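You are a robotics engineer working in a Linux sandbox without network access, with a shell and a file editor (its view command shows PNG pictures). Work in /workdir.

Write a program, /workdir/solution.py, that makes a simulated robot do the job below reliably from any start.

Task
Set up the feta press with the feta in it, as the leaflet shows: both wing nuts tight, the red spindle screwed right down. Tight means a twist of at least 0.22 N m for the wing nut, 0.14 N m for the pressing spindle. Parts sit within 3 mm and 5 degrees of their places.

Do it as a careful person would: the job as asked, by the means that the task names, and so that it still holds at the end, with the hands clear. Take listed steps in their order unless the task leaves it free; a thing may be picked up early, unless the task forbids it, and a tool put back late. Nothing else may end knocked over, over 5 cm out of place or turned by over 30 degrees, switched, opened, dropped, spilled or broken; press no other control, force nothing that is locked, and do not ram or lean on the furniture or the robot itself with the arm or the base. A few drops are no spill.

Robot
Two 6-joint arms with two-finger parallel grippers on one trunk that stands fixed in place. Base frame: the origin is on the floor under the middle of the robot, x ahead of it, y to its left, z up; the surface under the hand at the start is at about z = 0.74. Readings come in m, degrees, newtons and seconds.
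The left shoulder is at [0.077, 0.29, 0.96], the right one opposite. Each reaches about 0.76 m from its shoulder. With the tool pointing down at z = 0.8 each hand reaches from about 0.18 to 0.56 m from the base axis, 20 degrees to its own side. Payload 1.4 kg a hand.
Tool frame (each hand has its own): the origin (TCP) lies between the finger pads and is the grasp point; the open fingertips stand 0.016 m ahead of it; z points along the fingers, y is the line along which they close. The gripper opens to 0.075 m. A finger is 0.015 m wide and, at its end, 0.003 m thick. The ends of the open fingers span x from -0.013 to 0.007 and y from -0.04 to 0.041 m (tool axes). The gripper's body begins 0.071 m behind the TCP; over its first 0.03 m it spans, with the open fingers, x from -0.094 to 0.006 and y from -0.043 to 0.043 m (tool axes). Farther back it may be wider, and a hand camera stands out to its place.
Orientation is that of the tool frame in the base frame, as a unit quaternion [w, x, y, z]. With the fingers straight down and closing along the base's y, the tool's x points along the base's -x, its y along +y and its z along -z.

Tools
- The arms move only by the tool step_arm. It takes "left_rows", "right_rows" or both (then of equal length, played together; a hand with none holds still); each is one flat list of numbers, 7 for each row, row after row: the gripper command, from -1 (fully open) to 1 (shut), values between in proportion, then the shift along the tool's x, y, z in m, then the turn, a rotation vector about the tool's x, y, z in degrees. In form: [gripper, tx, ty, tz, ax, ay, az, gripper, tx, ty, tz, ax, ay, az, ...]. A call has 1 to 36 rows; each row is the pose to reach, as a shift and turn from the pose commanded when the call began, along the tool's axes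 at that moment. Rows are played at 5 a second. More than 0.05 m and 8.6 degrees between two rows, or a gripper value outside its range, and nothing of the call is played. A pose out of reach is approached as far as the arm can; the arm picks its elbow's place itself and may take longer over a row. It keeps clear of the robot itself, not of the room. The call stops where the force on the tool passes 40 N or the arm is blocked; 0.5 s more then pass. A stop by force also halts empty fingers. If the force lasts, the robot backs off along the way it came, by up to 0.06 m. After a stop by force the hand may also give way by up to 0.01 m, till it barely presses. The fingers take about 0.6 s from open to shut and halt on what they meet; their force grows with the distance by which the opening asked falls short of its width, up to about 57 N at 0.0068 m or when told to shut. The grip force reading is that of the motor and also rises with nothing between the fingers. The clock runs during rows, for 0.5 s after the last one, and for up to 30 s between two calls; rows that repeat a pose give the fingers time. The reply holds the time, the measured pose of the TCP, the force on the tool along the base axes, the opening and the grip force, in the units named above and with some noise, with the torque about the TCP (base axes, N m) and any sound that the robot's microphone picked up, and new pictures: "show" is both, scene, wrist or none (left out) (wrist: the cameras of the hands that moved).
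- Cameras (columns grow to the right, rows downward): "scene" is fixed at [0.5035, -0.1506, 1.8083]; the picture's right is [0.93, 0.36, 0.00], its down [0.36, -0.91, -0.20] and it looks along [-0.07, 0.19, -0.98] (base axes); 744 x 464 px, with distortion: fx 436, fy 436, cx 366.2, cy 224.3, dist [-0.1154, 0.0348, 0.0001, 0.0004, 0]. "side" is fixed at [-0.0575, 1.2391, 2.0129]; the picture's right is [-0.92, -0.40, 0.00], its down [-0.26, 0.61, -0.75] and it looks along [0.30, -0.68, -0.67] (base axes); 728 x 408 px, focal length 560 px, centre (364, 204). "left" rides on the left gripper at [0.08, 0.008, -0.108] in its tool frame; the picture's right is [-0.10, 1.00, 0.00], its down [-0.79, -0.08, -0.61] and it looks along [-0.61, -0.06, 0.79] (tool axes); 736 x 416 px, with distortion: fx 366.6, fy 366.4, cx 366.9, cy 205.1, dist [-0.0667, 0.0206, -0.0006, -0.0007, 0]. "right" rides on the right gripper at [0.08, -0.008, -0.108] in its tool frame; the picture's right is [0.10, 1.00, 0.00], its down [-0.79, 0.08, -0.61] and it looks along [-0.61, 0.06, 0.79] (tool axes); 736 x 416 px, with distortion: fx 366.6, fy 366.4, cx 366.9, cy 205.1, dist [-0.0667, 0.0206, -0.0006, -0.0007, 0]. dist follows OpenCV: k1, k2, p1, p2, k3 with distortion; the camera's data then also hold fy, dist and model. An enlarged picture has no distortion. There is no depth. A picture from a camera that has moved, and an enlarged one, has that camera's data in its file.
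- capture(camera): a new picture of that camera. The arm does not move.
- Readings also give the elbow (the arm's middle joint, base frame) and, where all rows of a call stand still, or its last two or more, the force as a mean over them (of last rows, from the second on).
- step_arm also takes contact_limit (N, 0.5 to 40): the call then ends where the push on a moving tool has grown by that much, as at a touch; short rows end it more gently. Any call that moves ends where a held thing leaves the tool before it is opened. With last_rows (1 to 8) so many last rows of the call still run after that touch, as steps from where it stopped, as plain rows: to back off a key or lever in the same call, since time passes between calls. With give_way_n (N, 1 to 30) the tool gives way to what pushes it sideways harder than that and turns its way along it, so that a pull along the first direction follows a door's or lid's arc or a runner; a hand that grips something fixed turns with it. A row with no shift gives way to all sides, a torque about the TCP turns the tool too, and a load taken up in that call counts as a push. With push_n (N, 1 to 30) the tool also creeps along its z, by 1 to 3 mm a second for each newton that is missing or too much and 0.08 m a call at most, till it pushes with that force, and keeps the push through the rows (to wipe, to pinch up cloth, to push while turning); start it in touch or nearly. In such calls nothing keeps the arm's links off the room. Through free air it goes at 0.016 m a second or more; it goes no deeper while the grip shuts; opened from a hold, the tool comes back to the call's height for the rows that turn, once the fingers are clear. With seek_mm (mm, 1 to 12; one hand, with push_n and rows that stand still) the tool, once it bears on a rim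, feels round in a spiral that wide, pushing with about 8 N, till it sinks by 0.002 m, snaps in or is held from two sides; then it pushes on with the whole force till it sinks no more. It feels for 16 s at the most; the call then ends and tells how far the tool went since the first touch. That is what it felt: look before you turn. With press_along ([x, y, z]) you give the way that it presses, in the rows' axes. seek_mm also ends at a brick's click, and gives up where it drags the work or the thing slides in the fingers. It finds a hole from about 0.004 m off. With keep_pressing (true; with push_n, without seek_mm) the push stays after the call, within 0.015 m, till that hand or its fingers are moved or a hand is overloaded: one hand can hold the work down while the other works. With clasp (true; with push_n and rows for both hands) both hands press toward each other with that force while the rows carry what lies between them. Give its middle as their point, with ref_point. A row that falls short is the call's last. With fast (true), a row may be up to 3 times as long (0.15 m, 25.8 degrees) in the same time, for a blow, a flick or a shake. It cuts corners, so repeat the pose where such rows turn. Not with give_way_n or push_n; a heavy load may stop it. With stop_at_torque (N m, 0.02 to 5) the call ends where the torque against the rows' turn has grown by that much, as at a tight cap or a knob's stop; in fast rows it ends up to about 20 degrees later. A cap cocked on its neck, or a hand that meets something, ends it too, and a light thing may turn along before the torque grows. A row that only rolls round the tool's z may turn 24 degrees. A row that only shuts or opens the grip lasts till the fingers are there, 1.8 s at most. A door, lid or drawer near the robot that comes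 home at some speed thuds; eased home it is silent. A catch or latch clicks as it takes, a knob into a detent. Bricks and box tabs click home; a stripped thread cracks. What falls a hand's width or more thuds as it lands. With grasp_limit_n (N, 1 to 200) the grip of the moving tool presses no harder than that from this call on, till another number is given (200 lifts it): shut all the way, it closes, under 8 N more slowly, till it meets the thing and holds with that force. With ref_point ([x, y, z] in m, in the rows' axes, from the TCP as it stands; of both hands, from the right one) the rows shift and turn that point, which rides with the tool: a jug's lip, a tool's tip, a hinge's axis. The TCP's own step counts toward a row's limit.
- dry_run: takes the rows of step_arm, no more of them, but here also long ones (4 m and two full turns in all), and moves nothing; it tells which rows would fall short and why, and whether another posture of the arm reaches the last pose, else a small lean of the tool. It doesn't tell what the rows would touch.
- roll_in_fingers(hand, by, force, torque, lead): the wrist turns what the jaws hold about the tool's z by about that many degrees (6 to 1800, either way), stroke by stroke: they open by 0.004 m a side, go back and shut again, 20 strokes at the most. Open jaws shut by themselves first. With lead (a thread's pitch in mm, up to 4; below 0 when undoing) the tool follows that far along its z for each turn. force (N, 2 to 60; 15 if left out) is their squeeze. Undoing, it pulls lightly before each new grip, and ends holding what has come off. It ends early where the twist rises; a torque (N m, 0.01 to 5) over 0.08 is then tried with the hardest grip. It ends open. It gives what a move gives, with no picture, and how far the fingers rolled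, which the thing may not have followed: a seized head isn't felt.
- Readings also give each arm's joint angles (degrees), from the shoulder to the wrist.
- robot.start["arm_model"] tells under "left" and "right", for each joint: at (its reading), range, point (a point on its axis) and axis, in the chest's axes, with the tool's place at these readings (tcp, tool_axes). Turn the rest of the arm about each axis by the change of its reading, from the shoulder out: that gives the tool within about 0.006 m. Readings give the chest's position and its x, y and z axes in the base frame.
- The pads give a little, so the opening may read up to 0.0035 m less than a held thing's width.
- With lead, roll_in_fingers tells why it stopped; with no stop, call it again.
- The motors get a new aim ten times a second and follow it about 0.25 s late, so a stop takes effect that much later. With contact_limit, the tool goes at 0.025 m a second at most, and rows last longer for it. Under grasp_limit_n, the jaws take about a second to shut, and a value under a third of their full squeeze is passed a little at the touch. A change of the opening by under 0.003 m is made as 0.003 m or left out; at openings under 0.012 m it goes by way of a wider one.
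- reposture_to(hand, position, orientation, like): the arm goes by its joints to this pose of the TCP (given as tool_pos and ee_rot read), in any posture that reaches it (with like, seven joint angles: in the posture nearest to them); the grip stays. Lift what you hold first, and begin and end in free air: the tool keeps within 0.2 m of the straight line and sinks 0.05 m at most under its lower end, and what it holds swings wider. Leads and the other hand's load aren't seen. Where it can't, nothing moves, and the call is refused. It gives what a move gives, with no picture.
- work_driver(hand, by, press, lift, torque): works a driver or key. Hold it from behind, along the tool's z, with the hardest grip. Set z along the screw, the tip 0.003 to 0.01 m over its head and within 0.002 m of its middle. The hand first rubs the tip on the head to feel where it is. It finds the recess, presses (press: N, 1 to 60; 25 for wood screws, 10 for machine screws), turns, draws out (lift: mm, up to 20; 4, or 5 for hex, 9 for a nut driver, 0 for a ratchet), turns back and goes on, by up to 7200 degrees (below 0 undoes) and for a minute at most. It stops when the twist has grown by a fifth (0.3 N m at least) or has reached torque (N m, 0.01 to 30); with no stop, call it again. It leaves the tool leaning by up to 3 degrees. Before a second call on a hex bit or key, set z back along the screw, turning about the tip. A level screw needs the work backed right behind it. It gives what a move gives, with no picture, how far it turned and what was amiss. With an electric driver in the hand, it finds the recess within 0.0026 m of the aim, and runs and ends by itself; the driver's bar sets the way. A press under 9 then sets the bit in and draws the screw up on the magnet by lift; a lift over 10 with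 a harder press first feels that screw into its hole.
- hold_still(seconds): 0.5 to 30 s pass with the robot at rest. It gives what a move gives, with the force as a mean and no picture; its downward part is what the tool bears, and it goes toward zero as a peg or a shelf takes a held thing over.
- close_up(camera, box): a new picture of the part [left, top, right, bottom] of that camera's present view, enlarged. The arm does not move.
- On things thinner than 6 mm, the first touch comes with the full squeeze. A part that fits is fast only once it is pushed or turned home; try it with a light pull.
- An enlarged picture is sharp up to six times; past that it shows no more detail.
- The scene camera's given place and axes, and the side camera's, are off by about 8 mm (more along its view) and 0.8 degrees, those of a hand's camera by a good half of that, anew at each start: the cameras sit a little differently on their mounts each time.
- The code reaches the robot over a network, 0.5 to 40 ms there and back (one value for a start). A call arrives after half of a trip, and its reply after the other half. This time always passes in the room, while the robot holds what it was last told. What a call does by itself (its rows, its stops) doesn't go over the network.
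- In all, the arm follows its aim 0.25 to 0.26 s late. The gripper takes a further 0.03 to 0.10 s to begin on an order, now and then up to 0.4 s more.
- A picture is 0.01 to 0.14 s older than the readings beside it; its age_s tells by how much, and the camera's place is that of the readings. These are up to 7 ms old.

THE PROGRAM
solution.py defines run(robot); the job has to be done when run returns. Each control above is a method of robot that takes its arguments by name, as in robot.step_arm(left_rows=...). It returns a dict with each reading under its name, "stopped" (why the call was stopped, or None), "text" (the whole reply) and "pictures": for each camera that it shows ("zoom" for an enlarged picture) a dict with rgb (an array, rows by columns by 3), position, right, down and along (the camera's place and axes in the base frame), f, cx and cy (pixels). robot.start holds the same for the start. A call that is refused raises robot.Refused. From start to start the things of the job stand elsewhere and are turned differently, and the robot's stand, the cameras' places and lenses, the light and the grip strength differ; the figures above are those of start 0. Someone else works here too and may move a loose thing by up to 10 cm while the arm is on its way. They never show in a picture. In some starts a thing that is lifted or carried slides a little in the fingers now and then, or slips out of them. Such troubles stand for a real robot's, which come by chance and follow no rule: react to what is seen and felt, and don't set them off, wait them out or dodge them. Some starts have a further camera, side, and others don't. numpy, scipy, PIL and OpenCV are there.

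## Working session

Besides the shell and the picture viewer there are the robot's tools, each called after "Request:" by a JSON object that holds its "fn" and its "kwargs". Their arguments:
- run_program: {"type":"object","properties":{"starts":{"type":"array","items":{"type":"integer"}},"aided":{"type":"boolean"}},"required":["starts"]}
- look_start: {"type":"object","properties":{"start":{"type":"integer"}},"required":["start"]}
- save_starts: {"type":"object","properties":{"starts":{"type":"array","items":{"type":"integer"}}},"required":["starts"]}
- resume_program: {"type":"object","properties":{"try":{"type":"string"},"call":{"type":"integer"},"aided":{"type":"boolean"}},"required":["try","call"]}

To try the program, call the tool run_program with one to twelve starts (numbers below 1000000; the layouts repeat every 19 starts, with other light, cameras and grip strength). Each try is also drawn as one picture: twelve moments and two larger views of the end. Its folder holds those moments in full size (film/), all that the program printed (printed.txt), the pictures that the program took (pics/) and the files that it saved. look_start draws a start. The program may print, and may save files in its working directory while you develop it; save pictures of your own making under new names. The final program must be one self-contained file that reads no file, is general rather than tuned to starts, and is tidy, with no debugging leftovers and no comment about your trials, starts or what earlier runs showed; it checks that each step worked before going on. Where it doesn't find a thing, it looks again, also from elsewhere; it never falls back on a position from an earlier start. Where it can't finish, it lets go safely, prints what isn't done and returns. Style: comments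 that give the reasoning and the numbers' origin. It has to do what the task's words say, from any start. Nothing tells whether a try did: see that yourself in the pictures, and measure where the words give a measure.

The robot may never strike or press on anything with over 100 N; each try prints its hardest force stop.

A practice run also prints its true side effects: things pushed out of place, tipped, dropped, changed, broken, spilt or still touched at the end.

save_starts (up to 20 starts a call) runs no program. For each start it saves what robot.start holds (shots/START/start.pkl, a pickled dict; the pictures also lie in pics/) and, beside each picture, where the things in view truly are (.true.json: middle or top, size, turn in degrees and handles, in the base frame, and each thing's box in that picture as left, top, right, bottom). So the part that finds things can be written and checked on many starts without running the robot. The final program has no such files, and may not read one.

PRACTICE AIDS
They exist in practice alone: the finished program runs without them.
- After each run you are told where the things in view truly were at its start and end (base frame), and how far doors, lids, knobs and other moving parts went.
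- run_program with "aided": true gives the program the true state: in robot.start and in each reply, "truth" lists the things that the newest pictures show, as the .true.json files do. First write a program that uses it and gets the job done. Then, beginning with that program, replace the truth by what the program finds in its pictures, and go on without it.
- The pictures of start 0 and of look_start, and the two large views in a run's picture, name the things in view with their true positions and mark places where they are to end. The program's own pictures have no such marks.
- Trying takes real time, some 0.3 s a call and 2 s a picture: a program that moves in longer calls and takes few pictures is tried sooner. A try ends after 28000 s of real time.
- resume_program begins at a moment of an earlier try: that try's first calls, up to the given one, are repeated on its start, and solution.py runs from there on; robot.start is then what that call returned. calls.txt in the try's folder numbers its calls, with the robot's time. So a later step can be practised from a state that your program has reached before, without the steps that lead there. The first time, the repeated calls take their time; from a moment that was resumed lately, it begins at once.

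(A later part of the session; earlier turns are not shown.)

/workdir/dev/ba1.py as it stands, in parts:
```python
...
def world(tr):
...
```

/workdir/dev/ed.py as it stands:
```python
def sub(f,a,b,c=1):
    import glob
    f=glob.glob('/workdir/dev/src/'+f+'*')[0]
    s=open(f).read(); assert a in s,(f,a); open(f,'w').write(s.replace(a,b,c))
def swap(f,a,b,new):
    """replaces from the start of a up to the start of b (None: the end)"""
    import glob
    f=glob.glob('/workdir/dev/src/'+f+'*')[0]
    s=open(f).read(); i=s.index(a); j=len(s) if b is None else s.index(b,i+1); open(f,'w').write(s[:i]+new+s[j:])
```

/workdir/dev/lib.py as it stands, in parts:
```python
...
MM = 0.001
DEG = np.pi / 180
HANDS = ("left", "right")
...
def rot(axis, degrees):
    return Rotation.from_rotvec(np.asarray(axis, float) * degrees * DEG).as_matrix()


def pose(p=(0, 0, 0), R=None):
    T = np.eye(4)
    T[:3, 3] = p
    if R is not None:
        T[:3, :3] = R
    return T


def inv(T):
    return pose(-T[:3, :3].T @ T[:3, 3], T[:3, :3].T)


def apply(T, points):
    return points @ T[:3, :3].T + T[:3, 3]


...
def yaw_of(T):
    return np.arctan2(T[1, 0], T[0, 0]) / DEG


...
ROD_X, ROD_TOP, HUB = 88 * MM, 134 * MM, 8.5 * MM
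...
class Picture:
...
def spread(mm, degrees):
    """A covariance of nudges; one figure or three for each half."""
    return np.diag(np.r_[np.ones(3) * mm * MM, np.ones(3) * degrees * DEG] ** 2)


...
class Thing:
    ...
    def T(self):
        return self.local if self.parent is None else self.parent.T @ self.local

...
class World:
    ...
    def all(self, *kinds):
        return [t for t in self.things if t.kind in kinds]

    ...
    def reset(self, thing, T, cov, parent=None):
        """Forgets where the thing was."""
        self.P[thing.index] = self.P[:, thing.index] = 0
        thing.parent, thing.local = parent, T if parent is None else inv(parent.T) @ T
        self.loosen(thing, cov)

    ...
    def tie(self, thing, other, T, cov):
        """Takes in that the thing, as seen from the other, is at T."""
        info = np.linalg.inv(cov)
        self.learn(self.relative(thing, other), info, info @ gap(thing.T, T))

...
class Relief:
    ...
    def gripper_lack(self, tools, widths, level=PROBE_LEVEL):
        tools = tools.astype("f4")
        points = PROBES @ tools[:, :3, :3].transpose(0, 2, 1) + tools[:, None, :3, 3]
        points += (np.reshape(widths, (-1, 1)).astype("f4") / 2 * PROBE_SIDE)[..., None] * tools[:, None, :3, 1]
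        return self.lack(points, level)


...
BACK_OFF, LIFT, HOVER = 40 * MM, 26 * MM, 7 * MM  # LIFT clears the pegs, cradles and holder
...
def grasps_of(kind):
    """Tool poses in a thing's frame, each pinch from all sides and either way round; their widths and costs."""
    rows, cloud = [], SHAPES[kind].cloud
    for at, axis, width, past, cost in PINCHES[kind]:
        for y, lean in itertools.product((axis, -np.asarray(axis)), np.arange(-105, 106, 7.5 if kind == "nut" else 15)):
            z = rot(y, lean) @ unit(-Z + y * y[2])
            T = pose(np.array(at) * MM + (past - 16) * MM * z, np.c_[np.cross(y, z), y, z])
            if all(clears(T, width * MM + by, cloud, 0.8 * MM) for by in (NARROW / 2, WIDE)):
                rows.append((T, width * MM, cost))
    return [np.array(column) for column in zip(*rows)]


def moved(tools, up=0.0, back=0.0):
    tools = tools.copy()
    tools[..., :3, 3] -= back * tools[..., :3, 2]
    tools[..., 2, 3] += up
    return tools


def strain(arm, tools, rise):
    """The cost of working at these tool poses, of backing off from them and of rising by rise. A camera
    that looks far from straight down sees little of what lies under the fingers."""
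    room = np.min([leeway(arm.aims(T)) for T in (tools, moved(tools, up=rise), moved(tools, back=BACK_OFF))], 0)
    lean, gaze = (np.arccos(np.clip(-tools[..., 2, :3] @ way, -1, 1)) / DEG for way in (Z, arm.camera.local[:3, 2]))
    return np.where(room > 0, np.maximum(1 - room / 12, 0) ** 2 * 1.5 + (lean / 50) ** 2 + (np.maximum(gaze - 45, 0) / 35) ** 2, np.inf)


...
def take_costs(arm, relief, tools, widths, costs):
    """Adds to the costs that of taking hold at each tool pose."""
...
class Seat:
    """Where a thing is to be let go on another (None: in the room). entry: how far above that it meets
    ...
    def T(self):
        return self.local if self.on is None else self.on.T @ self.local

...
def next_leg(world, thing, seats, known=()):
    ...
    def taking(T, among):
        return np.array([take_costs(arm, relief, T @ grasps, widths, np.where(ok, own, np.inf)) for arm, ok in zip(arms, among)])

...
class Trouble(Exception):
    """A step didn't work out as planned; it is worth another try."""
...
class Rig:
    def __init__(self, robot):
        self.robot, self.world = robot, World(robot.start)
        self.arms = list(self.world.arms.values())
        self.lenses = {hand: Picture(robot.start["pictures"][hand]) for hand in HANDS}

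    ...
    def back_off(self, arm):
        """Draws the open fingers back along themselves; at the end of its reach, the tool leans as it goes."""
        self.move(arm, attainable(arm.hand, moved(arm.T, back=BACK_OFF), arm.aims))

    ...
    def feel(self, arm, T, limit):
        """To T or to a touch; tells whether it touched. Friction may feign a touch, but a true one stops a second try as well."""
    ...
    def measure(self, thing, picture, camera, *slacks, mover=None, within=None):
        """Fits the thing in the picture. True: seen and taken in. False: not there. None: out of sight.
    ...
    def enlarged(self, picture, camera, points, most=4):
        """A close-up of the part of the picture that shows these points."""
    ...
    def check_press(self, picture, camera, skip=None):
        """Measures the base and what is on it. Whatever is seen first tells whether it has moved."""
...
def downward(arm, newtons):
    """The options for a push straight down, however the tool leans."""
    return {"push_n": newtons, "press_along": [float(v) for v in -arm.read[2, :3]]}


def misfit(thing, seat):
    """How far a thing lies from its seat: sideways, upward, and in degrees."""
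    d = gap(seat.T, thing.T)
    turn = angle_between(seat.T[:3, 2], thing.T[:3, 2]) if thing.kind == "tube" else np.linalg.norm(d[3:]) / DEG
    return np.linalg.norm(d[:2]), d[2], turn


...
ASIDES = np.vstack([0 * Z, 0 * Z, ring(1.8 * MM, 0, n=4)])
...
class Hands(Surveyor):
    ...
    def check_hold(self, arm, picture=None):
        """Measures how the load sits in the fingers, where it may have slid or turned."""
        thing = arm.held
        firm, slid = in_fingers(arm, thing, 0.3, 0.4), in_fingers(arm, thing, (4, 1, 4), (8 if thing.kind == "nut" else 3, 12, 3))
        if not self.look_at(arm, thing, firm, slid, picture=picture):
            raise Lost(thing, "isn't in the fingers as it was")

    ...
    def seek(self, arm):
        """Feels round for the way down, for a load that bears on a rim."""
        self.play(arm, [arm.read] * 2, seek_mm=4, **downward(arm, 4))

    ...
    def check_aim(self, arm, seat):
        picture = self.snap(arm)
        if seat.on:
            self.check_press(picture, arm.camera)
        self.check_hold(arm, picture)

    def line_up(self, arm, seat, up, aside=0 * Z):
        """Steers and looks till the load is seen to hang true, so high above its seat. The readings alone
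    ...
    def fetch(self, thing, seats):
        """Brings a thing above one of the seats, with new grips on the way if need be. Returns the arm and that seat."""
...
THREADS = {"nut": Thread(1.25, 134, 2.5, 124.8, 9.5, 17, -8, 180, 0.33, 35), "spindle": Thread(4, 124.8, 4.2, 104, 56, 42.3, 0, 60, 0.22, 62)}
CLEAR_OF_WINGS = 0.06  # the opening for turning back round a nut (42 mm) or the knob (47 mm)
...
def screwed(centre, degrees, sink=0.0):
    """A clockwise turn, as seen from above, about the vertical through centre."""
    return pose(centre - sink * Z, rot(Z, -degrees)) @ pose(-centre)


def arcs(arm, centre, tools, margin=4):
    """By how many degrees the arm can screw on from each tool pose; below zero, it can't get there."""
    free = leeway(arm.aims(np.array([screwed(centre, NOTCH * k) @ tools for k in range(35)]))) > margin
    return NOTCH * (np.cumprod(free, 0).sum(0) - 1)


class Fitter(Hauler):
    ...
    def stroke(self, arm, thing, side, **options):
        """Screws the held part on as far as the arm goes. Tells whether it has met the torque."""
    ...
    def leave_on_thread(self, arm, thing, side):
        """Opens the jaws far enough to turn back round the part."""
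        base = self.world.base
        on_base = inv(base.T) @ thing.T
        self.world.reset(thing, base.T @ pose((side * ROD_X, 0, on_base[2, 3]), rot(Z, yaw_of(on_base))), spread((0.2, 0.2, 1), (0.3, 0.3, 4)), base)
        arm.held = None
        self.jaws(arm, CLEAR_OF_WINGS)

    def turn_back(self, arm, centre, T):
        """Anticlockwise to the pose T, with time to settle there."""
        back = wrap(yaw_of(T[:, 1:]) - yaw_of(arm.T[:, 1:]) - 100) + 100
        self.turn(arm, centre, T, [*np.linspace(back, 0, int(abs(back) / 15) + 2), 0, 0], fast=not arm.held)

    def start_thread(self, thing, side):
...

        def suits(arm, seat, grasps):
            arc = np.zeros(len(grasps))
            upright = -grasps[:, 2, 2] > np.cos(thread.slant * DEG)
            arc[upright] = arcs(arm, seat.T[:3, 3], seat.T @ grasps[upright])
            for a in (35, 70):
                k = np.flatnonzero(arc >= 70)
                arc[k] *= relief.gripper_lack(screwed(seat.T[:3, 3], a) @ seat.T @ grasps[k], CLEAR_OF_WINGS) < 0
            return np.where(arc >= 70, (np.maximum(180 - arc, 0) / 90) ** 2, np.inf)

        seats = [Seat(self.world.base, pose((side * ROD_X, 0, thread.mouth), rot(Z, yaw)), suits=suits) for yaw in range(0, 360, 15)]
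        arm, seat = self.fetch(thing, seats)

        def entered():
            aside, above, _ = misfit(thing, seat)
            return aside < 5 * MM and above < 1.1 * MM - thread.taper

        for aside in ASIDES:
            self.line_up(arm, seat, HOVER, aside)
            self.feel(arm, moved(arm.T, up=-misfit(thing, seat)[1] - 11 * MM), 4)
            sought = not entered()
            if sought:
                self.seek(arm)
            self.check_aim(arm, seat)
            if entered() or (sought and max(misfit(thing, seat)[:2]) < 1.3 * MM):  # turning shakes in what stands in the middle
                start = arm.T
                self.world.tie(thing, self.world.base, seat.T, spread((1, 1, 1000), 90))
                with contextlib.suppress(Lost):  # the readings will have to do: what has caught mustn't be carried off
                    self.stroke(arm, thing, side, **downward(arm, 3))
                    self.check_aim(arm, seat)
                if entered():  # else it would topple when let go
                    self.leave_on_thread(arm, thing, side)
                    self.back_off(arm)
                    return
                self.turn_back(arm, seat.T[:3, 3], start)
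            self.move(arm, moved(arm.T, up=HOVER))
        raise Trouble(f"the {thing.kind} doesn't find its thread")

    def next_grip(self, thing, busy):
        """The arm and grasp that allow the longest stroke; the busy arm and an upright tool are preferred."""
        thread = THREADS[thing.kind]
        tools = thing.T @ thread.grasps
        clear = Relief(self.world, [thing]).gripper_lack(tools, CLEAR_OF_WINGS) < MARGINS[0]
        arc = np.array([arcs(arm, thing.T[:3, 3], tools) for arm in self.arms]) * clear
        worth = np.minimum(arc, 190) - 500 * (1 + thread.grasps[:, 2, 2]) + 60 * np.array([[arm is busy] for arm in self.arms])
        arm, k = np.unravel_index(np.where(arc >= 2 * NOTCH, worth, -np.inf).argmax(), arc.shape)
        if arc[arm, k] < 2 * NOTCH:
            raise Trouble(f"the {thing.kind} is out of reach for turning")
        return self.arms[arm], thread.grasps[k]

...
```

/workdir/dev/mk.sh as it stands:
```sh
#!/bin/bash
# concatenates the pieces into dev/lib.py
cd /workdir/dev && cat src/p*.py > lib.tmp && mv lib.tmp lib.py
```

```bash
cd /workdir; sed -n '/^class Thing/,$p' dev/src/p40*.py; cat dev/t_plan.py
```

```text
class Thing:
    """Something with a pose on a parent: None (the room), another Thing or an Arm."""

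    def __init__(self, world, kind, local, cov, parent=None):
        self.kind, self.shape, self.local, self.parent = kind, SHAPES.get(kind), local, parent
        self.index, self.tried = world.grow(cov, self), []  # tried: the grasps on it that haven't ended well

    @property
    def T(self):
        return self.local if self.parent is None else self.parent.T @ self.local

    def slopes(self, n):
        """How the filter's n unknowns move this thing."""
        J = np.zeros((6, n)) if self.parent is None else self.parent.slopes(n)
        J[:, self.index] = about(-self.T[:3, 3]) @ turned(np.eye(3) if self.parent is None else self.parent.T[:3, :3])
        return J

    def correct(self, d):
        self.local = nudge(self.local, d)


class Arm:
    """The true tool pose is the read one with: an offset in each joint, a sag of each joint by its
    torque, a shift of the whole arm, a small rest that is new in each posture, and the play in the
    swing joint's gears, by which it lags behind its motor."""
    REST = np.r_[np.full(3, 0.7 * MM), np.full(3, 0.25 * DEG), 0.05 * DEG]
    PLAY = 0.12  # degrees to either side, as the hand's camera shows after moves to and fro

    def __init__(self, world, hand, reply):
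        self.hand, self.world, self.parent = hand, world, None
        self.grip, self.held, self.pinch, self.asked = -1.0, None, 0.0, None  # pinch: the opening with which it took hold
        self.errors, self.lag = np.r_[np.zeros(6), np.array([0, 0, 0, 0.4, 0, 0]) * DEG, np.zeros(10)], 0.0
        sigmas = np.r_[np.array([1, 1, 1, 3, 2, 3, 0, 0.2, 0.2, 0.4, 0.4, 0.2]) * DEG, [0.008] * 3, self.REST]
        self.index = world.grow(np.diag(sigmas ** 2), self)
        self.read = None
        self.note(reply)
        self.camera = Thing(world, hand, inv(self.read) @ Picture(reply["pictures"][hand]).told, spread(4.5, 0.35), self)

    def note(self, reply):
        w, x, y, z = reply[self.hand + "_ee_rot"]
        read = pose(reply[self.hand + "_tool_pos"], Rotation.from_quat([x, y, z, w]).as_matrix())
        q = joints(self.hand, read)
        if self.read is not None:
            moved, swung = gap(self.read, read), q[0] - self.q[0]
            self.lag = np.clip(self.lag - swung, -self.PLAY, self.PLAY)
            keep = np.exp(-np.r_[[np.linalg.norm(moved[:3]) / 0.2 + np.linalg.norm(moved[3:]) / (60 * DEG)] * 6, abs(swung) / self.PLAY])
            rest, P = self.index[15:], self.world.P
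            self.errors[15:] *= keep
            P[rest] *= keep[:, None]
            P[:, rest] *= keep
            P[rest, rest] += (1 - keep ** 2) * self.REST ** 2
        self.read, self.q, self.width = read, q, reply[self.hand + "_gripper_width"]
        self.correct(0)

    def bent(self, q):
        """By how many degrees the joints truly stand past these readings."""
        bent = (self.errors[:6] + self.errors[6:12] * weight_torques(*forward(self.hand, q))) / DEG
        bent[0] += self.lag + self.errors[21] / DEG
        return bent

    def true(self, q):
        return nudge(shifted(forward(self.hand, q + self.bent(q))[0], self.errors[12:15]), self.errors[15:21])

    def aim(self, T):
        """The joint readings at which the tool truly is at T. A swing of under 0.04 degrees (0.3 mm) isn't
        worth crossing the play for."""
        q = joints(self.hand, shifted(nudge(T, -self.errors[15:21]), -self.errors[12:15]))
        q = q - self.bent(q - self.bent(q))
        swing = q[0] - self.q[0]
        q[0] += self.lag + np.sign(swing) * self.PLAY if abs(swing) > 0.04 else -swing
        return q

    def aims(self, tools):
        """The same to a degree, for many poses at once."""
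        return joints(self.hand, tools - np.pad(self.errors[12:15, None], ((0, 1), (3, 0)))) - self.bent(np.array([0, 30, 70, 65, 0, 0]))

    def correct(self, d):
        self.errors = self.errors + d
        self.T = self.true(self.q)

    def slopes(self, n):
        T, points, axes = forward(self.hand, self.q + self.bent(self.q))
        turns = np.c_[np.cross(points + self.errors[12:15], axes), axes].T
        J = np.zeros((6, n))
        J[:, self.index] = np.c_[turns, turns * weight_torques(T, points, axes), np.eye(6)[:, :3], about(-self.T[:3, 3]), turns[:, 0]]
        return J


class World:
    FLOOR = spread(0.1, 0.08)  # what one fit is good for at best, given the shapes' own errors

    def __init__(self, start):
        self.P, self.members = np.zeros((0, 0)), []
        self.arms = {hand: Arm(self, hand, start) for hand in HANDS}
        self.scene = Thing(self, "scene", Picture(start["pictures"]["scene"]).told, spread((7, 7, 12), 0.6))
        self.things, self.base = [], None
        self.edge = 0.15  # x of the table's front edge; it can't be nearer than the robot's own beam

    def grow(self, cov, member):
        n = len(self.P)
        self.P = np.pad(self.P, (0, len(cov)))
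        self.P[n:, n:] = cov
        self.members.append(member)
        return np.arange(n, len(self.P))

    def all(self, *kinds):
        return [t for t in self.things if t.kind in kinds]

    def group(self, thing):
        """The thing and what rides on it."""
        return [thing] + [t for t in self.things if t.parent is thing]

    def is_twin(self, thing, T):
        """Whether the thing, if it were at T, would be just another sight of the second nut or tube."""
        middle = thing.shape.middle
        return any(t is not thing and np.linalg.norm(apply(t.T, middle) - apply(T, middle)) < 15 * MM for t in self.all(thing.kind))

    def loosen(self, thing, cov):
        """The thing may have moved on its parent by this much (in the room's axes)."""
        R = turned(np.eye(3) if thing.parent is None else thing.parent.T[:3, :3])
        self.P[np.ix_(thing.index, thing.index)] += R.T @ cov @ R

    def reset(self, thing, T, cov, parent=None):
        """Forgets where the thing was."""
        self.P[thing.index] = self.P[:, thing.index] = 0
        thing.parent, thing.local = parent, T if parent is None else inv(parent.T) @ T
        self.loosen(thing, cov)

    def attach(self, thing, parent, cov):
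        """From now on the thing moves with this parent."""
        n, T, before = len(self.P), thing.T, thing.slopes(len(self.P))
        thing.parent, thing.local = parent, T if parent is None else inv(parent.T) @ T
        after = thing.slopes(n)
        own = after[:, thing.index].copy()
        after[:, thing.index] = 0
        F = np.eye(n)
        F[thing.index] = np.linalg.solve(own, before - after)
        self.P = F @ self.P @ F.T
        self.loosen(thing, cov)

    def relative(self, thing, other):
        """How the unknowns nudge the thing as seen from the other (or from the room)."""
        n = len(self.P)
        return about(thing.T[:3, 3]) @ (thing.slopes(n) - (0 if other is None else other.slopes(n)))

    def doubt(self, thing, other=None):
        J = self.relative(thing, other)
        return J @ self.P @ J.T + spread(0.05, 0.05)

    def learn(self, J, info, pull):
        """Takes in a measurement of J @ unknowns, given as its information and information vector."""
        gain = self.P @ J.T @ np.linalg.inv(np.eye(len(J)) + info @ J @ self.P @ J.T)
        d = gain @ pull
        self.P = self.P - gain @ info @ J @ self.P
        self.P = (self.P + self.P.T) / 2
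        for member in self.members:
            member.correct(d[member.index])

    def accept(self, thing, camera, fit):
        damp = np.linalg.inv(np.eye(6) + fit.info @ self.FLOOR)
        self.learn(self.relative(thing, camera), damp @ fit.info, damp @ fit.pull)

    def tie(self, thing, other, T, cov):
        """Takes in that the thing, as seen from the other, is at T."""
        info = np.linalg.inv(cov)
        self.learn(self.relative(thing, other), info, info @ gap(thing.T, T))

    def blockers(self, thing, camera):
        found = [(t.shape, t.T, 0.7 * MM) for t in self.things if t is not thing and t.kind not in FLAT]
        for arm in self.arms.values():
            own = arm is camera.parent
            found += [(RAIL if own and s is PALM else s, T, (0.7 if own else 4) * MM) for s, T in gripper(arm.T, arm.width)]
        return found

    def ground(self, points):
        """The height of the table or board under each point."""
        height = np.full(points.shape[:-1], TABLE)
        for board in self.all("green board", "white board"):
            height[(np.abs(apply(inv(board.T), points)[..., :2]) < board.shape.points.max(0)[:2]).all(-1)] = TABLE + BOARD
        return height

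    def settle(self, kind, T):
        """The pose, let down and tipped as it would come to rest, and by how much that is in doubt: much
        where a board's edge or the bar's cradles decide it."""
        shape = SHAPES[kind]
        if kind in ON_TABLE:
            return shifted(T, (TABLE - T[2, 3]) * Z), spread(0, 0)
        if kind == "bar":
            return shifted(T, (self.ground(T[None, :3, 3])[0] + CRADLED - T[2, 3]) * Z), spread((0, 0, 5), (1.5, 1.5, 0))
        middle, arms = apply(T, shape.middle), (shape.cloud - shape.middle) @ T[:3, :3].T
        arms = arms[arms[:, 2] < arms[:, 2].min() + 4 * MM]
        ground = self.ground(middle + arms)
        tips = np.array(list(itertools.product(np.arange(-20, 21, 2), repeat=2)) if np.ptp(ground) else [(0, 0)]) * DEG
        heights = (ground - arms[:, 2] * np.cos(np.linalg.norm(tips, axis=1))[:, None] - np.sin(tips) @ (arms[:, [1, 0]] * [1, -1]).T).max(1)
        best = np.argmin(heights + 1e-3 * np.linalg.norm(tips, axis=1))
        R = Rotation.from_rotvec(np.r_[tips[best], 0]).as_matrix() @ T[:3, :3]
        doubtful = tips[best].any() or np.ptp(self.ground(middle + ring(8 * MM, 0, n=4)))
        return pose(np.r_[middle[:2], heights[best]] - R @ shape.middle, R), spread((0, 0, 1.5), (3, 3, 0)) * bool(doubtful)
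"""offline: plans of all legs on all layouts"""
import sys,time
from mkworld import *
import lib
class Got(Exception): pass
def seats_of(J,thing,side):
    if thing.kind in STACK: return J.seats_for(thing,side)
    def fetch(t,seats): raise Got(seats)
    J.fetch=fetch
    try: Fitter.start_thread(J,thing,side)
    except Got as g: return g.args[0]
def shake(w,t,rng):
    rel=Relief(w,[t])
    for _ in range(50):
        d=rng.normal(size=2); d=np.r_[d/np.linalg.norm(d)*rng.uniform(0.02,0.1),0]; c=apply(t.T,t.shape.middle)
        T=pose(c+d,rot(Z,rng.uniform(-30,30)))@pose(-c)@t.T
        T=w.settle(t.kind,T)[0]
        if t.kind=='nut' and T[2,2]<.5 and rng.random()<.5: T=T@pose(R=rot(Z,rng.choice([-16,16])))
        if rel.lack(apply(T,t.shape.cloud),0)<4*MM and Relief(w,[t]+w.all('green board','white board')).lack(apply(T,t.shape.cloud),1)<0.0: t.local=T; return
def one(k,seed=0):
    w=mkworld(k); rng=np.random.default_rng(seed*100+k)
    J=Job.__new__(Job); J.world=w; J.arms=list(w.arms.values())
    for a in J.arms: a.errors[:6]+=rng.normal(size=6)*np.array([.7,.7,.7,2.5,1.5,2.5])*DEG*bool(seed); a.errors[12:15]+=rng.normal(size=3)*.006*bool(seed)
    out=[]; t0=time.time()
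    for _ in range(4):
      if stretch(*flat(w.base.T))>FULL_REACH:
        w.base.local=plan_drag(w)[3][-1]; out.append('drag%.3f'%stretch(*flat(w.base.T)))
    loose=[t for t in w.things if t.kind in PINCHES and t is not w.base]
    for kind,side in STEPS_OF_LEAFLET:
        c=[t for t in loose if t.kind==kind]
        if not c: out.append(kind+':absent'); continue
        thing=c[0]; loose.remove(thing)
        if seed and kind not in('bar','tube') and not(kind=='spindle' and thing.T[2,2]>.5): shake(w,thing,rng)
        seats=seats_of(J,thing,side); known=[]; s=''
        for n in range(10):
            leg=next_leg(w,thing,seats,known)
            if leg is None: s+='!NOWAY'; break
            arm,grasp,width,seat=leg; known=[] if seat in seats or arm.held else [seat]
            if not arm.held:
                arm.T=thing.T@grasp; arm.width=width; thing.parent=arm; thing.local=inv(grasp); arm.held=thing; s+=arm.hand[0]; continue
            arm.held=None
            if seat in seats: s+='%.0f'%angle_between((seat.T@grasp)[:3,2],-Z); break
            thing.parent=None; thing.local=seat.ends
        else: s+='!LOOP'
        for a in J.arms: a.held=None
        thing.parent=w.base; thing.local=inv(w.base.T)@(seat.T if '!' not in s else seats[0].T)
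        if kind in THREADS: thing.local[2,3]=THREADS[kind].home
        out.append(kind[:3]+':'+s)
    print(k,seed,' '.join(out),'%.0fs'%(time.time()-t0),flush=True)
if __name__=='__main__':
    for seed in eval(sys.argv[1]):
        for k in eval(sys.argv[2]): one(k,seed)
```

```bash
cd /workdir; cat dev/dv.py; cat dev/lg; cat /tmp/sp.py
```

```text
"""Development wrapper: logging, truth, checkpoints."""
import sys,os,time,pickle,glob,traceback,functools
import lib
from lib import *
np.set_printoptions(suppress=True,linewidth=220,precision=1)
KIND={'press base':'base','drip tray':'tray','drain plate':'drain','cheese mould':'mould','feta block':'feta','pressing plate':'plate','spacer tube':'tube','cross bar':'bar','wing nut':'nut','pressing spindle':'spindle','green prep board':'green board','white prep board':'white board'}
S=dict(n=0,t=0,f=None,pic=0,depth=0)
def log(*a):
    if S['f'] is None: S['f']=open('log.txt','w',buffering=1)
    print('%4d %6.1f'%(S['n'],S['t'])+' '*S['depth'],*a,file=S['f'])
def mm(d): return np.r_[d[:3]/MM,d[3:]/DEG]
def overlay(w,pic,cam,name,things=None,scale=1):
    im=pic.rgb[:,:,::-1].copy()
    for t in things or w.things:
        if t.shape is None or (things is None and t.kind in('cradle','peg')): continue
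        s=Sight(pic,cam.T,t.shape,t.T,w.blockers(t,cam))
        if len(s.edge):
            for u in s.pixels: cv2.circle(im,(int(u[0]*16),int(u[1]*16)),12,(255,0,255),-1,cv2.LINE_AA,4)
    os.makedirs('ov',exist_ok=True); cv2.imwrite('ov/'+name+'.jpg',cv2.resize(im,None,fx=scale,fy=scale,interpolation=cv2.INTER_AREA))
def patch(cls,name):
    def deco(f):
        old=getattr(cls,name)
        @functools.wraps(old)
        def new(*a,**k): return f(old,*a,**k)
        setattr(cls,name,new)
    return deco
@patch(Rig,'call')
def _(old,s,control,**a):
    S['n']+=1; before={x.hand:x.read for x in s.arms}
    try: r=old(s,control,**a)
    except Exception as e:
        log('REFUSED',control,e); raise
    S['t']=r.get('time_s',S['t']); S['last']=r
    if 'truth' in r and r['truth']: S['truth']=r['truth']
    if control not in('capture','close_up'):
        with open('moves.pkl','ab') as f: pickle.dump((S['n'],control,a,before,{k:v for k,v in r.items() if k not in('pictures','truth')}),f)
        hs=[h for h in HANDS if h+'_rows' in a] or [a.get('hand','left')]
        for h in hs:
            arm=s.world.arms[h]; o={k:v for k,v in a.items() if not k.endswith('rows')}
            log(control[:4],h[0],len(a.get(h+'_rows',[]))//7,o or '','p',arm.T[:3,3]/MM,'q',arm.q.round().astype(int),'w%.1f g%.0f'%(arm.width/MM,r[h+'_gripper_force']),'F',r.get(h+'_mean force',r[h+'_wrist_force']),'M',r[h+'_torque'],('STOP '+str(r['stopped']).replace('the force on the tool changed by as much as was asked','touch')[:110]) if r['stopped'] else '')
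        extra=[l for l in r['text'].split('\n') if not l.startswith(('time_s','left_','right_','chest','truth','left joints allow','right joints allow','stopped in row')) and l.strip()]
        if extra: log('   text:',' | '.join(extra)[:500])
    return r
FITS=[]
@patch(Fit,'__init__')
def _(old,s,*a,**k):
    old(s,*a,**k); FITS.append(s); del FITS[:-5]
@patch(Rig,'measure')
def _(old,s,thing,picture,camera,*slacks,**kw):
    FITS.clear(); w=s.world; T0=inv(camera.T)@thing.T; L0=thing.T; r=old(s,thing,picture,camera,*slacks,**kw)
    if r is not None:
        d=gap(L0,thing.T if False else camera.T@T0); d=gap(camera.T@T0,thing.T); c=np.sqrt(np.diag(w.doubt(thing,camera)))
        log('  see',thing.kind,camera.kind,'f%d'%picture.f[0],r,' '.join('[%.2f %.2f n%d]'%(f.support,f.tint,len(f.sight.edge)) for f in FITS),'d',mm(d),'sd',mm(c))
        if S.get('ov',1) and (slacks or r is False) and camera.kind!='scene': overlay(w,picture,camera,'%04d_%s'%(S['n'],thing.kind.replace(' ','')),[thing])
    elif slacks: log('  see',thing.kind,'out of sight')
    return r
@patch(Rig,'steer')
def _(old,s,arm,T,within=MM):
    old(s,arm,T,within); log('  steer miss',mm(gap(T,arm.T)))
@patch(Rig,'route')
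def _(old,s,arm,goal):
    t=time.process_time(); r=old(s,arm,goal); log('  route rows',len(r),'cpu %.1f'%(time.process_time()-t)); return r
def trace(cls,*names):
    for name in names:
        def f(old,s,*a,name=name,**k):
            log('>>',name,*[getattr(x,'kind',None) or getattr(x,'hand','') for x in a]); S['depth']+=1
            try: return old(s,*a,**k)
            except Trouble as e:
                log('!!',name,e); raise
            finally: S['depth']-=1
        patch(cls,name)(f)
trace(Hands,'take','hover','insert','release','shed','set_down','line_up'); trace(Surveyor,'calibrate','survey','search'); trace(Job,'find_again')
@patch(lib,'next_leg')
def _(old,world,thing,seats,known=()):
    t=time.process_time(); r=old(world,thing,seats,known)
    if r: log('leg',thing.kind,r[0].hand,'grasp',r[1][:3,3]/MM,'z',r[1][:3,2].round(2).tolist(),'y',r[1][:3,1].round(2).tolist(),'direct' if r[3] in seats else 'via %s'%(r[3].T[:3,3]/MM),'cpu %.1f'%(time.process_time()-t))
    return r
def compare(w,truth):
    out=[]
    for t in w.things:
        c=apply(t.T,t.shape.middle); e=[c-o['centre'] for o in truth if KIND.get(o['name'])==t.kind]
        if e: out.append('%s %s'%(t.kind,(min(e,key=np.linalg.norm)/MM).round().astype(int)))
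    return ' '.join(out)
def save(rig,name):
    r=rig.robot; rig.robot=None; pickle.dump((rig,S['n']),open('ck_%s.pkl'%name,'wb')); rig.robot=r; log('CHECKPOINT',name,'after call',S['n'])
def resume(robot):
    """the checkpoint whose time and readings match robot.start"""
    if robot.start['time_s']==0: return None,None
    k=os.getcwd().split('start')[-1]; best=None
    for f in sorted(glob.glob('/workdir/runs/*_start%s/ck_*.pkl'%k),reverse=True):
        try: rig,n=pickle.load(open(f,'rb'))
        except Exception: continue
        e=max(np.linalg.norm(a.read[:3,3]-robot.start[a.hand+'_tool_pos']) for a in rig.arms)+abs(getattr(rig,'_t',0)-robot.start['time_s'])*1e-4
        if best is None or e<best[0]-1e-7: best=e,rig,n,f
    e,rig,n,f=best
    for t in rig.world.members:
        if getattr(t,'kind',None) in SHAPES: t.shape=SHAPES[t.kind]
        if not hasattr(t,'tried'): t.tried=[]
    rig.robot=robot; S['n']=n; log('resumed',f,e); return rig,f.split('ck_')[-1][:-4]
_save=save
def save(rig,name): rig._t=S['t']; _save(rig,name)
trace(Job,'stack','recover','centre_mould')
def report(R):
    w=R.world; b=w.base
    return ' '.join('%s%s'%(t.kind[:3],np.r_[t.local[:3,3]/MM,wrap(yaw_of(t.local),180)].round(1).tolist()) for t in w.things if t.parent is b)
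trace(Fitter,'start_thread','screw_down')
@patch(Fitter,'stroke')
def _(old,s,arm,thing,side,**k):
    q=arm.q[5]; r=old(s,arm,thing,side,**k); log('### stroke roll %.0f..%.0f lean %.0f z %.1f'%(q,arm.q[5],angle_between(arm.T[:3,2],-Z),thing.local[2,3]/MM),r); return r
trace(Hauler,'drag'); trace(Job,'find_on_press'); trace(Surveyor,'take_stock')
@patch(lib,'plan_drag')
def _(old,world):
    r=old(world); log('plan_drag',r[0].hand,'grasp',r[1][:3,3]/MM,'z',r[1][:3,2].round(2).tolist(),'from',world.base.T[:2,3]/MM,'%.0f'%yaw_of(world.base.T),'to',r[3][-1][:2,3]/MM,'%.0f'%yaw_of(r[3][-1]),'stretch %.3f'%stretch(*flat(r[3][-1]))); return r
@patch(Job,'persist')
def _(old,s,step,*a,**k):
    name=step.__name__
    if name=='mount' and not S.get('first'): save(s,'%s%s'%(a[0].kind,a[1] or ''))
    S['first']=False
    if name=='mount' and S.get('until')==a[0].kind: raise Trouble('(until)')
    return old(s,step,*a,**k)
@patch(Job,'recover')
def _(old,s,trouble,again):
    S.setdefault('troubles',[]).append('%d:%s'%(S['n'],str(trouble).replace('the ','')[:42])); log('TROUBLE',trouble); return old(s,trouble,again)
@patch(Hands,'check_aim')
def _(old,s,arm,seat):
    old(s,arm,seat); log('  aim',mm(gap(seat.T,arm.held.T)),'stray %.1f'%(stray(arm.held,seat.T)/MM),'infingers',mm(gap(getattr(arm,'_g',arm.held.local),arm.held.local)))
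@patch(Hands,'take')
def _(old,s,arm,thing,grasp,width,**k):
    arm._g=inv(grasp); old(s,arm,thing,grasp,width,**k); log('  taken',mm(gap(arm._g,thing.local)))
def true_stack():
    ts=S.get('truth') or []; b=[o for o in ts if o['name']=='press base']
    if not b: return ''
    b=b[0]; R=rot(Z,-b['yaw'])
    return ' '.join('%s%s%+.0f'%(KIND[o['name']][:3],(R@(np.array(o['centre'])-[*b['centre'][:2],TABLE])/MM).round(1).tolist(),wrap(o['yaw']-b['yaw'],180)) for o in ts if o['name'] in KIND and o is not b and np.hypot(*(np.array(o['centre'])-b['centre'])[:2])<0.1)
@patch(Hands,'release')
def _(old,s,arm,seat):
    old(s,arm,seat)
    if seat.on: log('EST',report(s)); log('TRU',true_stack())
@patch(Surveyor,'survey')
def _(old,s):
    r=old(s); log('FOUND',' '.join('%s%s'%(t.kind,(apply(t.T,t.shape.middle)/MM).round().astype(int).tolist()) for t in s.world.things)); return r
def main(robot,until=None):
    R,name=resume(robot); S['until']=until; t0=time.time()
    try:
        if R is None: R=Job(robot); R.prepare()
        else: S['first']=True
        R.assemble(); print('DONE',end=' ')
    except Trouble as e: print('GAVE UP',R.undone[0],e); log('GAVE UP',e)
    except Exception as e: print('CRASH',repr(e)); log(traceback.format_exc()[-1500:])
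    try: R.persist(R.stand_clear,tries=3)
    except Exception as e: print('CLEAR',repr(e)); log(traceback.format_exc()[-1500:])
    log('END',report(R)); import resource; print('real %.0f cpu %.0f rss %d'%(time.time()-t0,time.process_time(),resource.getrusage(0).ru_maxrss/1024),S.get('troubles',''))
#!/bin/bash
# lg run from to  : compact view of a log by call number
grep -v "joints allow a turn about the tool's z of: \[[-0-9., ]*\]$" /workdir/runs/$1/log.txt | awk -v a=${2:-0} -v b=${3:-99999} '($1+0>=a && $1+0<=b) || $1 !~ /^[0-9]+$/' | sed -e 's/  */ /g' -e 's/\[ /[/g' -e 's/ \]/]/g' -e 's/ sd \[.*//' | cut -c1-${4:-210}
import glob,re,sys
import numpy as np
for f in sorted(glob.glob('/workdir/runs/03[6-9]*/log.txt')+glob.glob('/workdir/runs/04*/log.txt')):
    L=open(f).read().split('\n')
    i=[k for k,l in enumerate(L) if 'CHECKPOINT spindle' in l]
    if not i: continue
    out=[];aim=None;q=None;state=0
    for l in L[i[0]:]:
        if '>> screw_down' in l: out.append('SCREW'); break
        if 'leg spindle' in l:
            z=eval(re.search(r' z (\[.*?\])',l).group(1)); lean=np.degrees(np.arccos(-z[2])); s='%s%.0f%s'%(l.split()[4][0],lean,'' if 'direct' in l else 'v')
            if not out or out[-1]!=s: out.append(s)
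        if '  aim ' in l:
            aim=[float(v) for v in re.search(r'aim \[(.*?)\]',l).group(1).split()]
            if state: out.append('>(%.1f %.1f %.1f)'%tuple(aim[:3])); state=0
        if "{'contact_limit': 4}" in l and not state and aim and 'w4' in l:
            q=re.search(r' q \[(.*?)\]',l).group(1).split(); out.append('| q%s,%s (%.1f %.1f)'%(q[4],q[5],aim[0],aim[1])); state=1
        if 'seek_mm' in l: out.append('S')
        if '### stroke' in l: out.append('stroke')
    print(f.split('/')[-2],' '.join(out)[:520])
```

```bash
cd /workdir/dev; cp -r src src_bak_ctx13; export PYTHONPATH=.:$PYTHONPATH; cat > /tmp/e.py <<'EOF'
from ed import *
# A: gaze
sub('p60','''def strain(arm, tools, rise):''','''def slant(frames, way=Z):
    """By how many degrees this axis of each frame is off straight down."""
    return np.arccos(np.clip(-frames[..., 2, :3] @ way, -1, 1)) / DEG


def strain(arm, tools, rise):''')
sub('p60','''    lean, gaze = (np.arccos(np.clip(-tools[..., 2, :3] @ way, -1, 1)) / DEG for way in (Z, arm.camera.local[:3, 2]))
''','''    lean, gaze = slant(tools), slant(tools, arm.camera.local[:3, 2])
''')
# E
sub('p60','''        for y, lean in itertools.product((axis, -np.asarray(axis)), np.arange(-105, 106, 7.5 if kind == "nut" else 15)):''',
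'''        for y, lean in itertools.product((axis, -np.asarray(axis)), np.arange(-135, 136, 7.5) if kind == "nut" else np.arange(-105, 106, 15)):''')
# F
sub('p60','''        return np.array([take_costs(arm, relief, T @ grasps, widths, np.where(ok, own, np.inf)) for arm, ok in zip(arms, among)])''',
'''        spins = (thing.kind == "nut" and T[2, 2] > 0.5) * (np.abs(grasps[:, 0, 1] * grasps[:, 1, 1]) > 0.1)  # upright, and pinched aslant
        return np.array([take_costs(arm, relief, T @ grasps, widths, np.where(ok, own + 4 * spins, np.inf)) for arm, ok in zip(arms, among)])''')
# B
sub('p70','''        self.lenses = {hand: Picture(robot.start["pictures"][hand]) for hand in HANDS}''','''        self.lenses = {name: Picture(robot.start["pictures"][name]) for name in (*HANDS, "scene")}''')
sub('p80','''        if seat.on:
            self.check_press(picture, arm.camera)
        self.check_hold(arm, picture)
''','''        if seat.on:
            self.check_press(picture, arm.camera)
        self.check_hold(arm, picture)
        if seat.on and arm.held.kind in THREADS and slant(arm.camera.T) > 65:  # looking level, it can hardly tell near from far
            scene, bar = self.world.scene, self.world.all("bar")[0]
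            picture = self.enlarged(self.lenses["scene"], scene, apply(bar.T, bar.shape.points))
            if self.measure(bar, picture, scene):
                self.measure(arm.held, picture, scene)
''')
swap('p85','''        def suits(arm, seat, grasps):''','''    def next_grip''','''        def suits(arm, seat, grasps):
            tools, arc = seat.T @ grasps, np.zeros(len(grasps))
            upright = slant(tools) < thread.slant
            arc[upright] = arcs(arm, seat.T[:3, 3], tools[upright])
            for a in (35, 70):
                k = np.flatnonzero(arc >= 70)
                arc[k] *= relief.gripper_lack(screwed(seat.T[:3, 3], a) @ tools[k], CLEAR_OF_WINGS) < 0
            blind = np.maximum(slant(tools, arm.camera.local[:3, 2]) - 60, 0) / 12
            return np.where(arc >= 70, (np.maximum(180 - arc, 0) / 90) ** 2 + blind ** 2, np.inf)

        seats = [Seat(self.world.base, pose((side * ROD_X, 0, thread.mouth), rot(Z, yaw)), suits=suits) for yaw in range(0, 360, 15)]
        arm, seat = self.fetch(thing, seats)

        def entered(depth=thread.taper - 1.1 * MM):
            aside, above, _ = misfit(thing, seat)
            return aside < 8 * MM and above < -depth

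        for aside in ASIDES:
            self.line_up(arm, seat, HOVER, aside)
            self.feel(arm, moved(arm.T, up=-misfit(thing, seat)[1] - 11 * MM), 4)
            if not entered():
                self.seek(arm)
            start, caught = arm.T, False
            with contextlib.suppress(Lost):  # the readings will have to do: what has caught mustn't be carried off
                self.check_aim(arm, seat)
                if entered(1.2 * MM) or max(misfit(thing, seat)[:2]) < 1.3 * MM:  # turning shakes in what stands in the middle
                    self.world.tie(thing, self.world.base, seat.T, spread((1, 1, 1000), 90))
                    self.stroke(arm, thing, side, **downward(arm, 3))
                    caught = entered()
                    self.check_aim(arm, seat)
                    caught = entered()
            if caught or self.feel(arm, moved(arm.T, up=2 * HOVER), 6):  # else it would topple when let go; the press weighs 14 N
                self.leave_on_thread(arm, thing, side)
                self.back_off(arm)
                return
            self.turn_back(arm, seat.T[:3, 3], moved(start, up=2 * HOVER))
        raise Trouble(f"the {thing.kind} doesn't find its thread")

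''')
sub('p85','''        base = self.world.base
        on_base = inv(base.T) @ thing.T
        self.world.reset(thing, base.T @ pose((side * ROD_X, 0, on_base[2, 3]), rot(Z, yaw_of(on_base))), spread((0.2, 0.2, 1), (0.3, 0.3, 4)), base)
''','''        base, thread = self.world.base, THREADS[thing.kind]
        on_base = inv(base.T) @ thing.T
        height = min(on_base[2, 3], thread.mouth - thread.taper)
        self.world.reset(thing, base.T @ pose((side * ROD_X, 0, height), rot(Z, yaw_of(on_base))), spread((0.2, 0.2, 1), (0.3, 0.3, 4)), base)
''')
EOF
python3 /tmp/e.py && ./mk.sh && sed -n '/def start_thread/,/def next_grip/p' lib.py
```

```text
    def start_thread(self, thing, side):
        """Sets the part on its thread and gives it a first turn under a light push."""
        thread, relief = THREADS[thing.kind], Relief(self.world, [thing])

        def suits(arm, seat, grasps):
            tools, arc = seat.T @ grasps, np.zeros(len(grasps))
            upright = slant(tools) < thread.slant
            arc[upright] = arcs(arm, seat.T[:3, 3], tools[upright])
            for a in (35, 70):
                k = np.flatnonzero(arc >= 70)
                arc[k] *= relief.gripper_lack(screwed(seat.T[:3, 3], a) @ tools[k], CLEAR_OF_WINGS) < 0
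            blind = np.maximum(slant(tools, arm.camera.local[:3, 2]) - 60, 0) / 12
            return np.where(arc >= 70, (np.maximum(180 - arc, 0) / 90) ** 2 + blind ** 2, np.inf)

        seats = [Seat(self.world.base, pose((side * ROD_X, 0, thread.mouth), rot(Z, yaw)), suits=suits) for yaw in range(0, 360, 15)]
        arm, seat = self.fetch(thing, seats)

        def entered(depth=thread.taper - 1.1 * MM):
            aside, above, _ = misfit(thing, seat)
            return aside < 8 * MM and above < -depth

        for aside in ASIDES:
            self.line_up(arm, seat, HOVER, aside)
            self.feel(arm, moved(arm.T, up=-misfit(thing, seat)[1] - 11 * MM), 4)
            if not entered():
                self.seek(arm)
            start, caught = arm.T, False
            with contextlib.suppress(Lost):  # the readings will have to do: what has caught mustn't be carried off
                self.check_aim(arm, seat)
                if entered(1.2 * MM) or max(misfit(thing, seat)[:2]) < 1.3 * MM:  # turning shakes in what stands in the middle
                    self.world.tie(thing, self.world.base, seat.T, spread((1, 1, 1000), 90))
                    self.stroke(arm, thing, side, **downward(arm, 3))
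                    caught = entered()
                    self.check_aim(arm, seat)
                    caught = entered()
            if caught or self.feel(arm, moved(arm.T, up=2 * HOVER), 6):  # else it would topple when let go; the press weighs 14 N
                self.leave_on_thread(arm, thing, side)
                self.back_off(arm)
                return
            self.turn_back(arm, seat.T[:3, 3], moved(start, up=2 * HOVER))
        raise Trouble(f"the {thing.kind} doesn't find its thread")

    def next_grip(self, thing, busy):
```

```bash
cd /workdir; python3 /tmp/sp.py | grep 041_ | cut -c1-700; grep -n "CHECKPOINT spindle" runs/041_start1{28,40}/log.txt
```

```text
041_start128 r105v r60 r61 | q52,-41 (0.1 -0.3) S >(0.3 5.3 -1.0) | q53,-41 (0.3 0.4) S >(-0.9 2.1 -0.8) | q53,-41 (2.2 -0.5) S >(3.1 7.4 -0.1) | q54,-41 (0.3 2.1) S >(1.7 8.3 -0.3) | q53,-42 (-2.3 0.2) S >(2.0 -4.1 -1.7) | q50,-40 (-0.8 -1.3) S >(0.3 5.2 1.1) r60 | q50,-39 (0.9 0.3) S >(0.7 7.0 1.2) | q51,-40 (-0.9 0.4) S >(-1.9 6.4 1.0) | q50,-40 (1.0 -0.5) S >(1.2 6.2 1.5) | q50,-40 (-0.5 2.7) S >(0.9 6.9 1.6) | q50,-40 (-0.8 1.5) S >(-3.4 6.3 1.6) | q50,-40 (-0.2 -2.4) S >(2.1 -9.2 -1.0) r59 l30 SCREW
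041_start132 r105v r104v r60 r61 | q58,-70 (-0.4 0.3) >(0.3 -0.6 -4.6) stroke SCREW
041_start135 r90v r89v l45 l44 | q39,-83 (-0.3 -0.1) >(-0.0 -0.3 -4.2) stroke SCREW
041_start137 r90v r89v l60 l62v l60 l56 | q53,-74 (-0.4 0.1) >(-2.4 -1.5 -3.7) stroke SCREW
041_start138 r30 r31 | q25,-52 (0.5 0.7) S >(2.0 -1.1 -3.6) stroke SCREW
041_start140 r105v r106v r60 r58 | q47,-39 (1.9 1.5) S >(1.5 -6.5 -2.3) r59 SCREW
041_start141 r105v r107v l60 l63v l45 | q43,-82 (1.1 -0.5) >(-0.6 -0.2 -3.4) stroke SCREW
041_start143 r90v r91v r60 r57 | q53,-57 (0.7 0.3) S >(-0.8 2.3 -4.2) stroke SCREW
041_start145 r90v r91v l60 l61 | q61,-85 (0.3 0.2) S >(-0.2 1.2 -4.1) stroke SCREW
runs/041_start128/log.txt:1528: 817 1236.6 CHECKPOINT spindle after call 817
runs/041_start140/log.txt:1475: 777 1157.8 CHECKPOINT spindle after call 777
```

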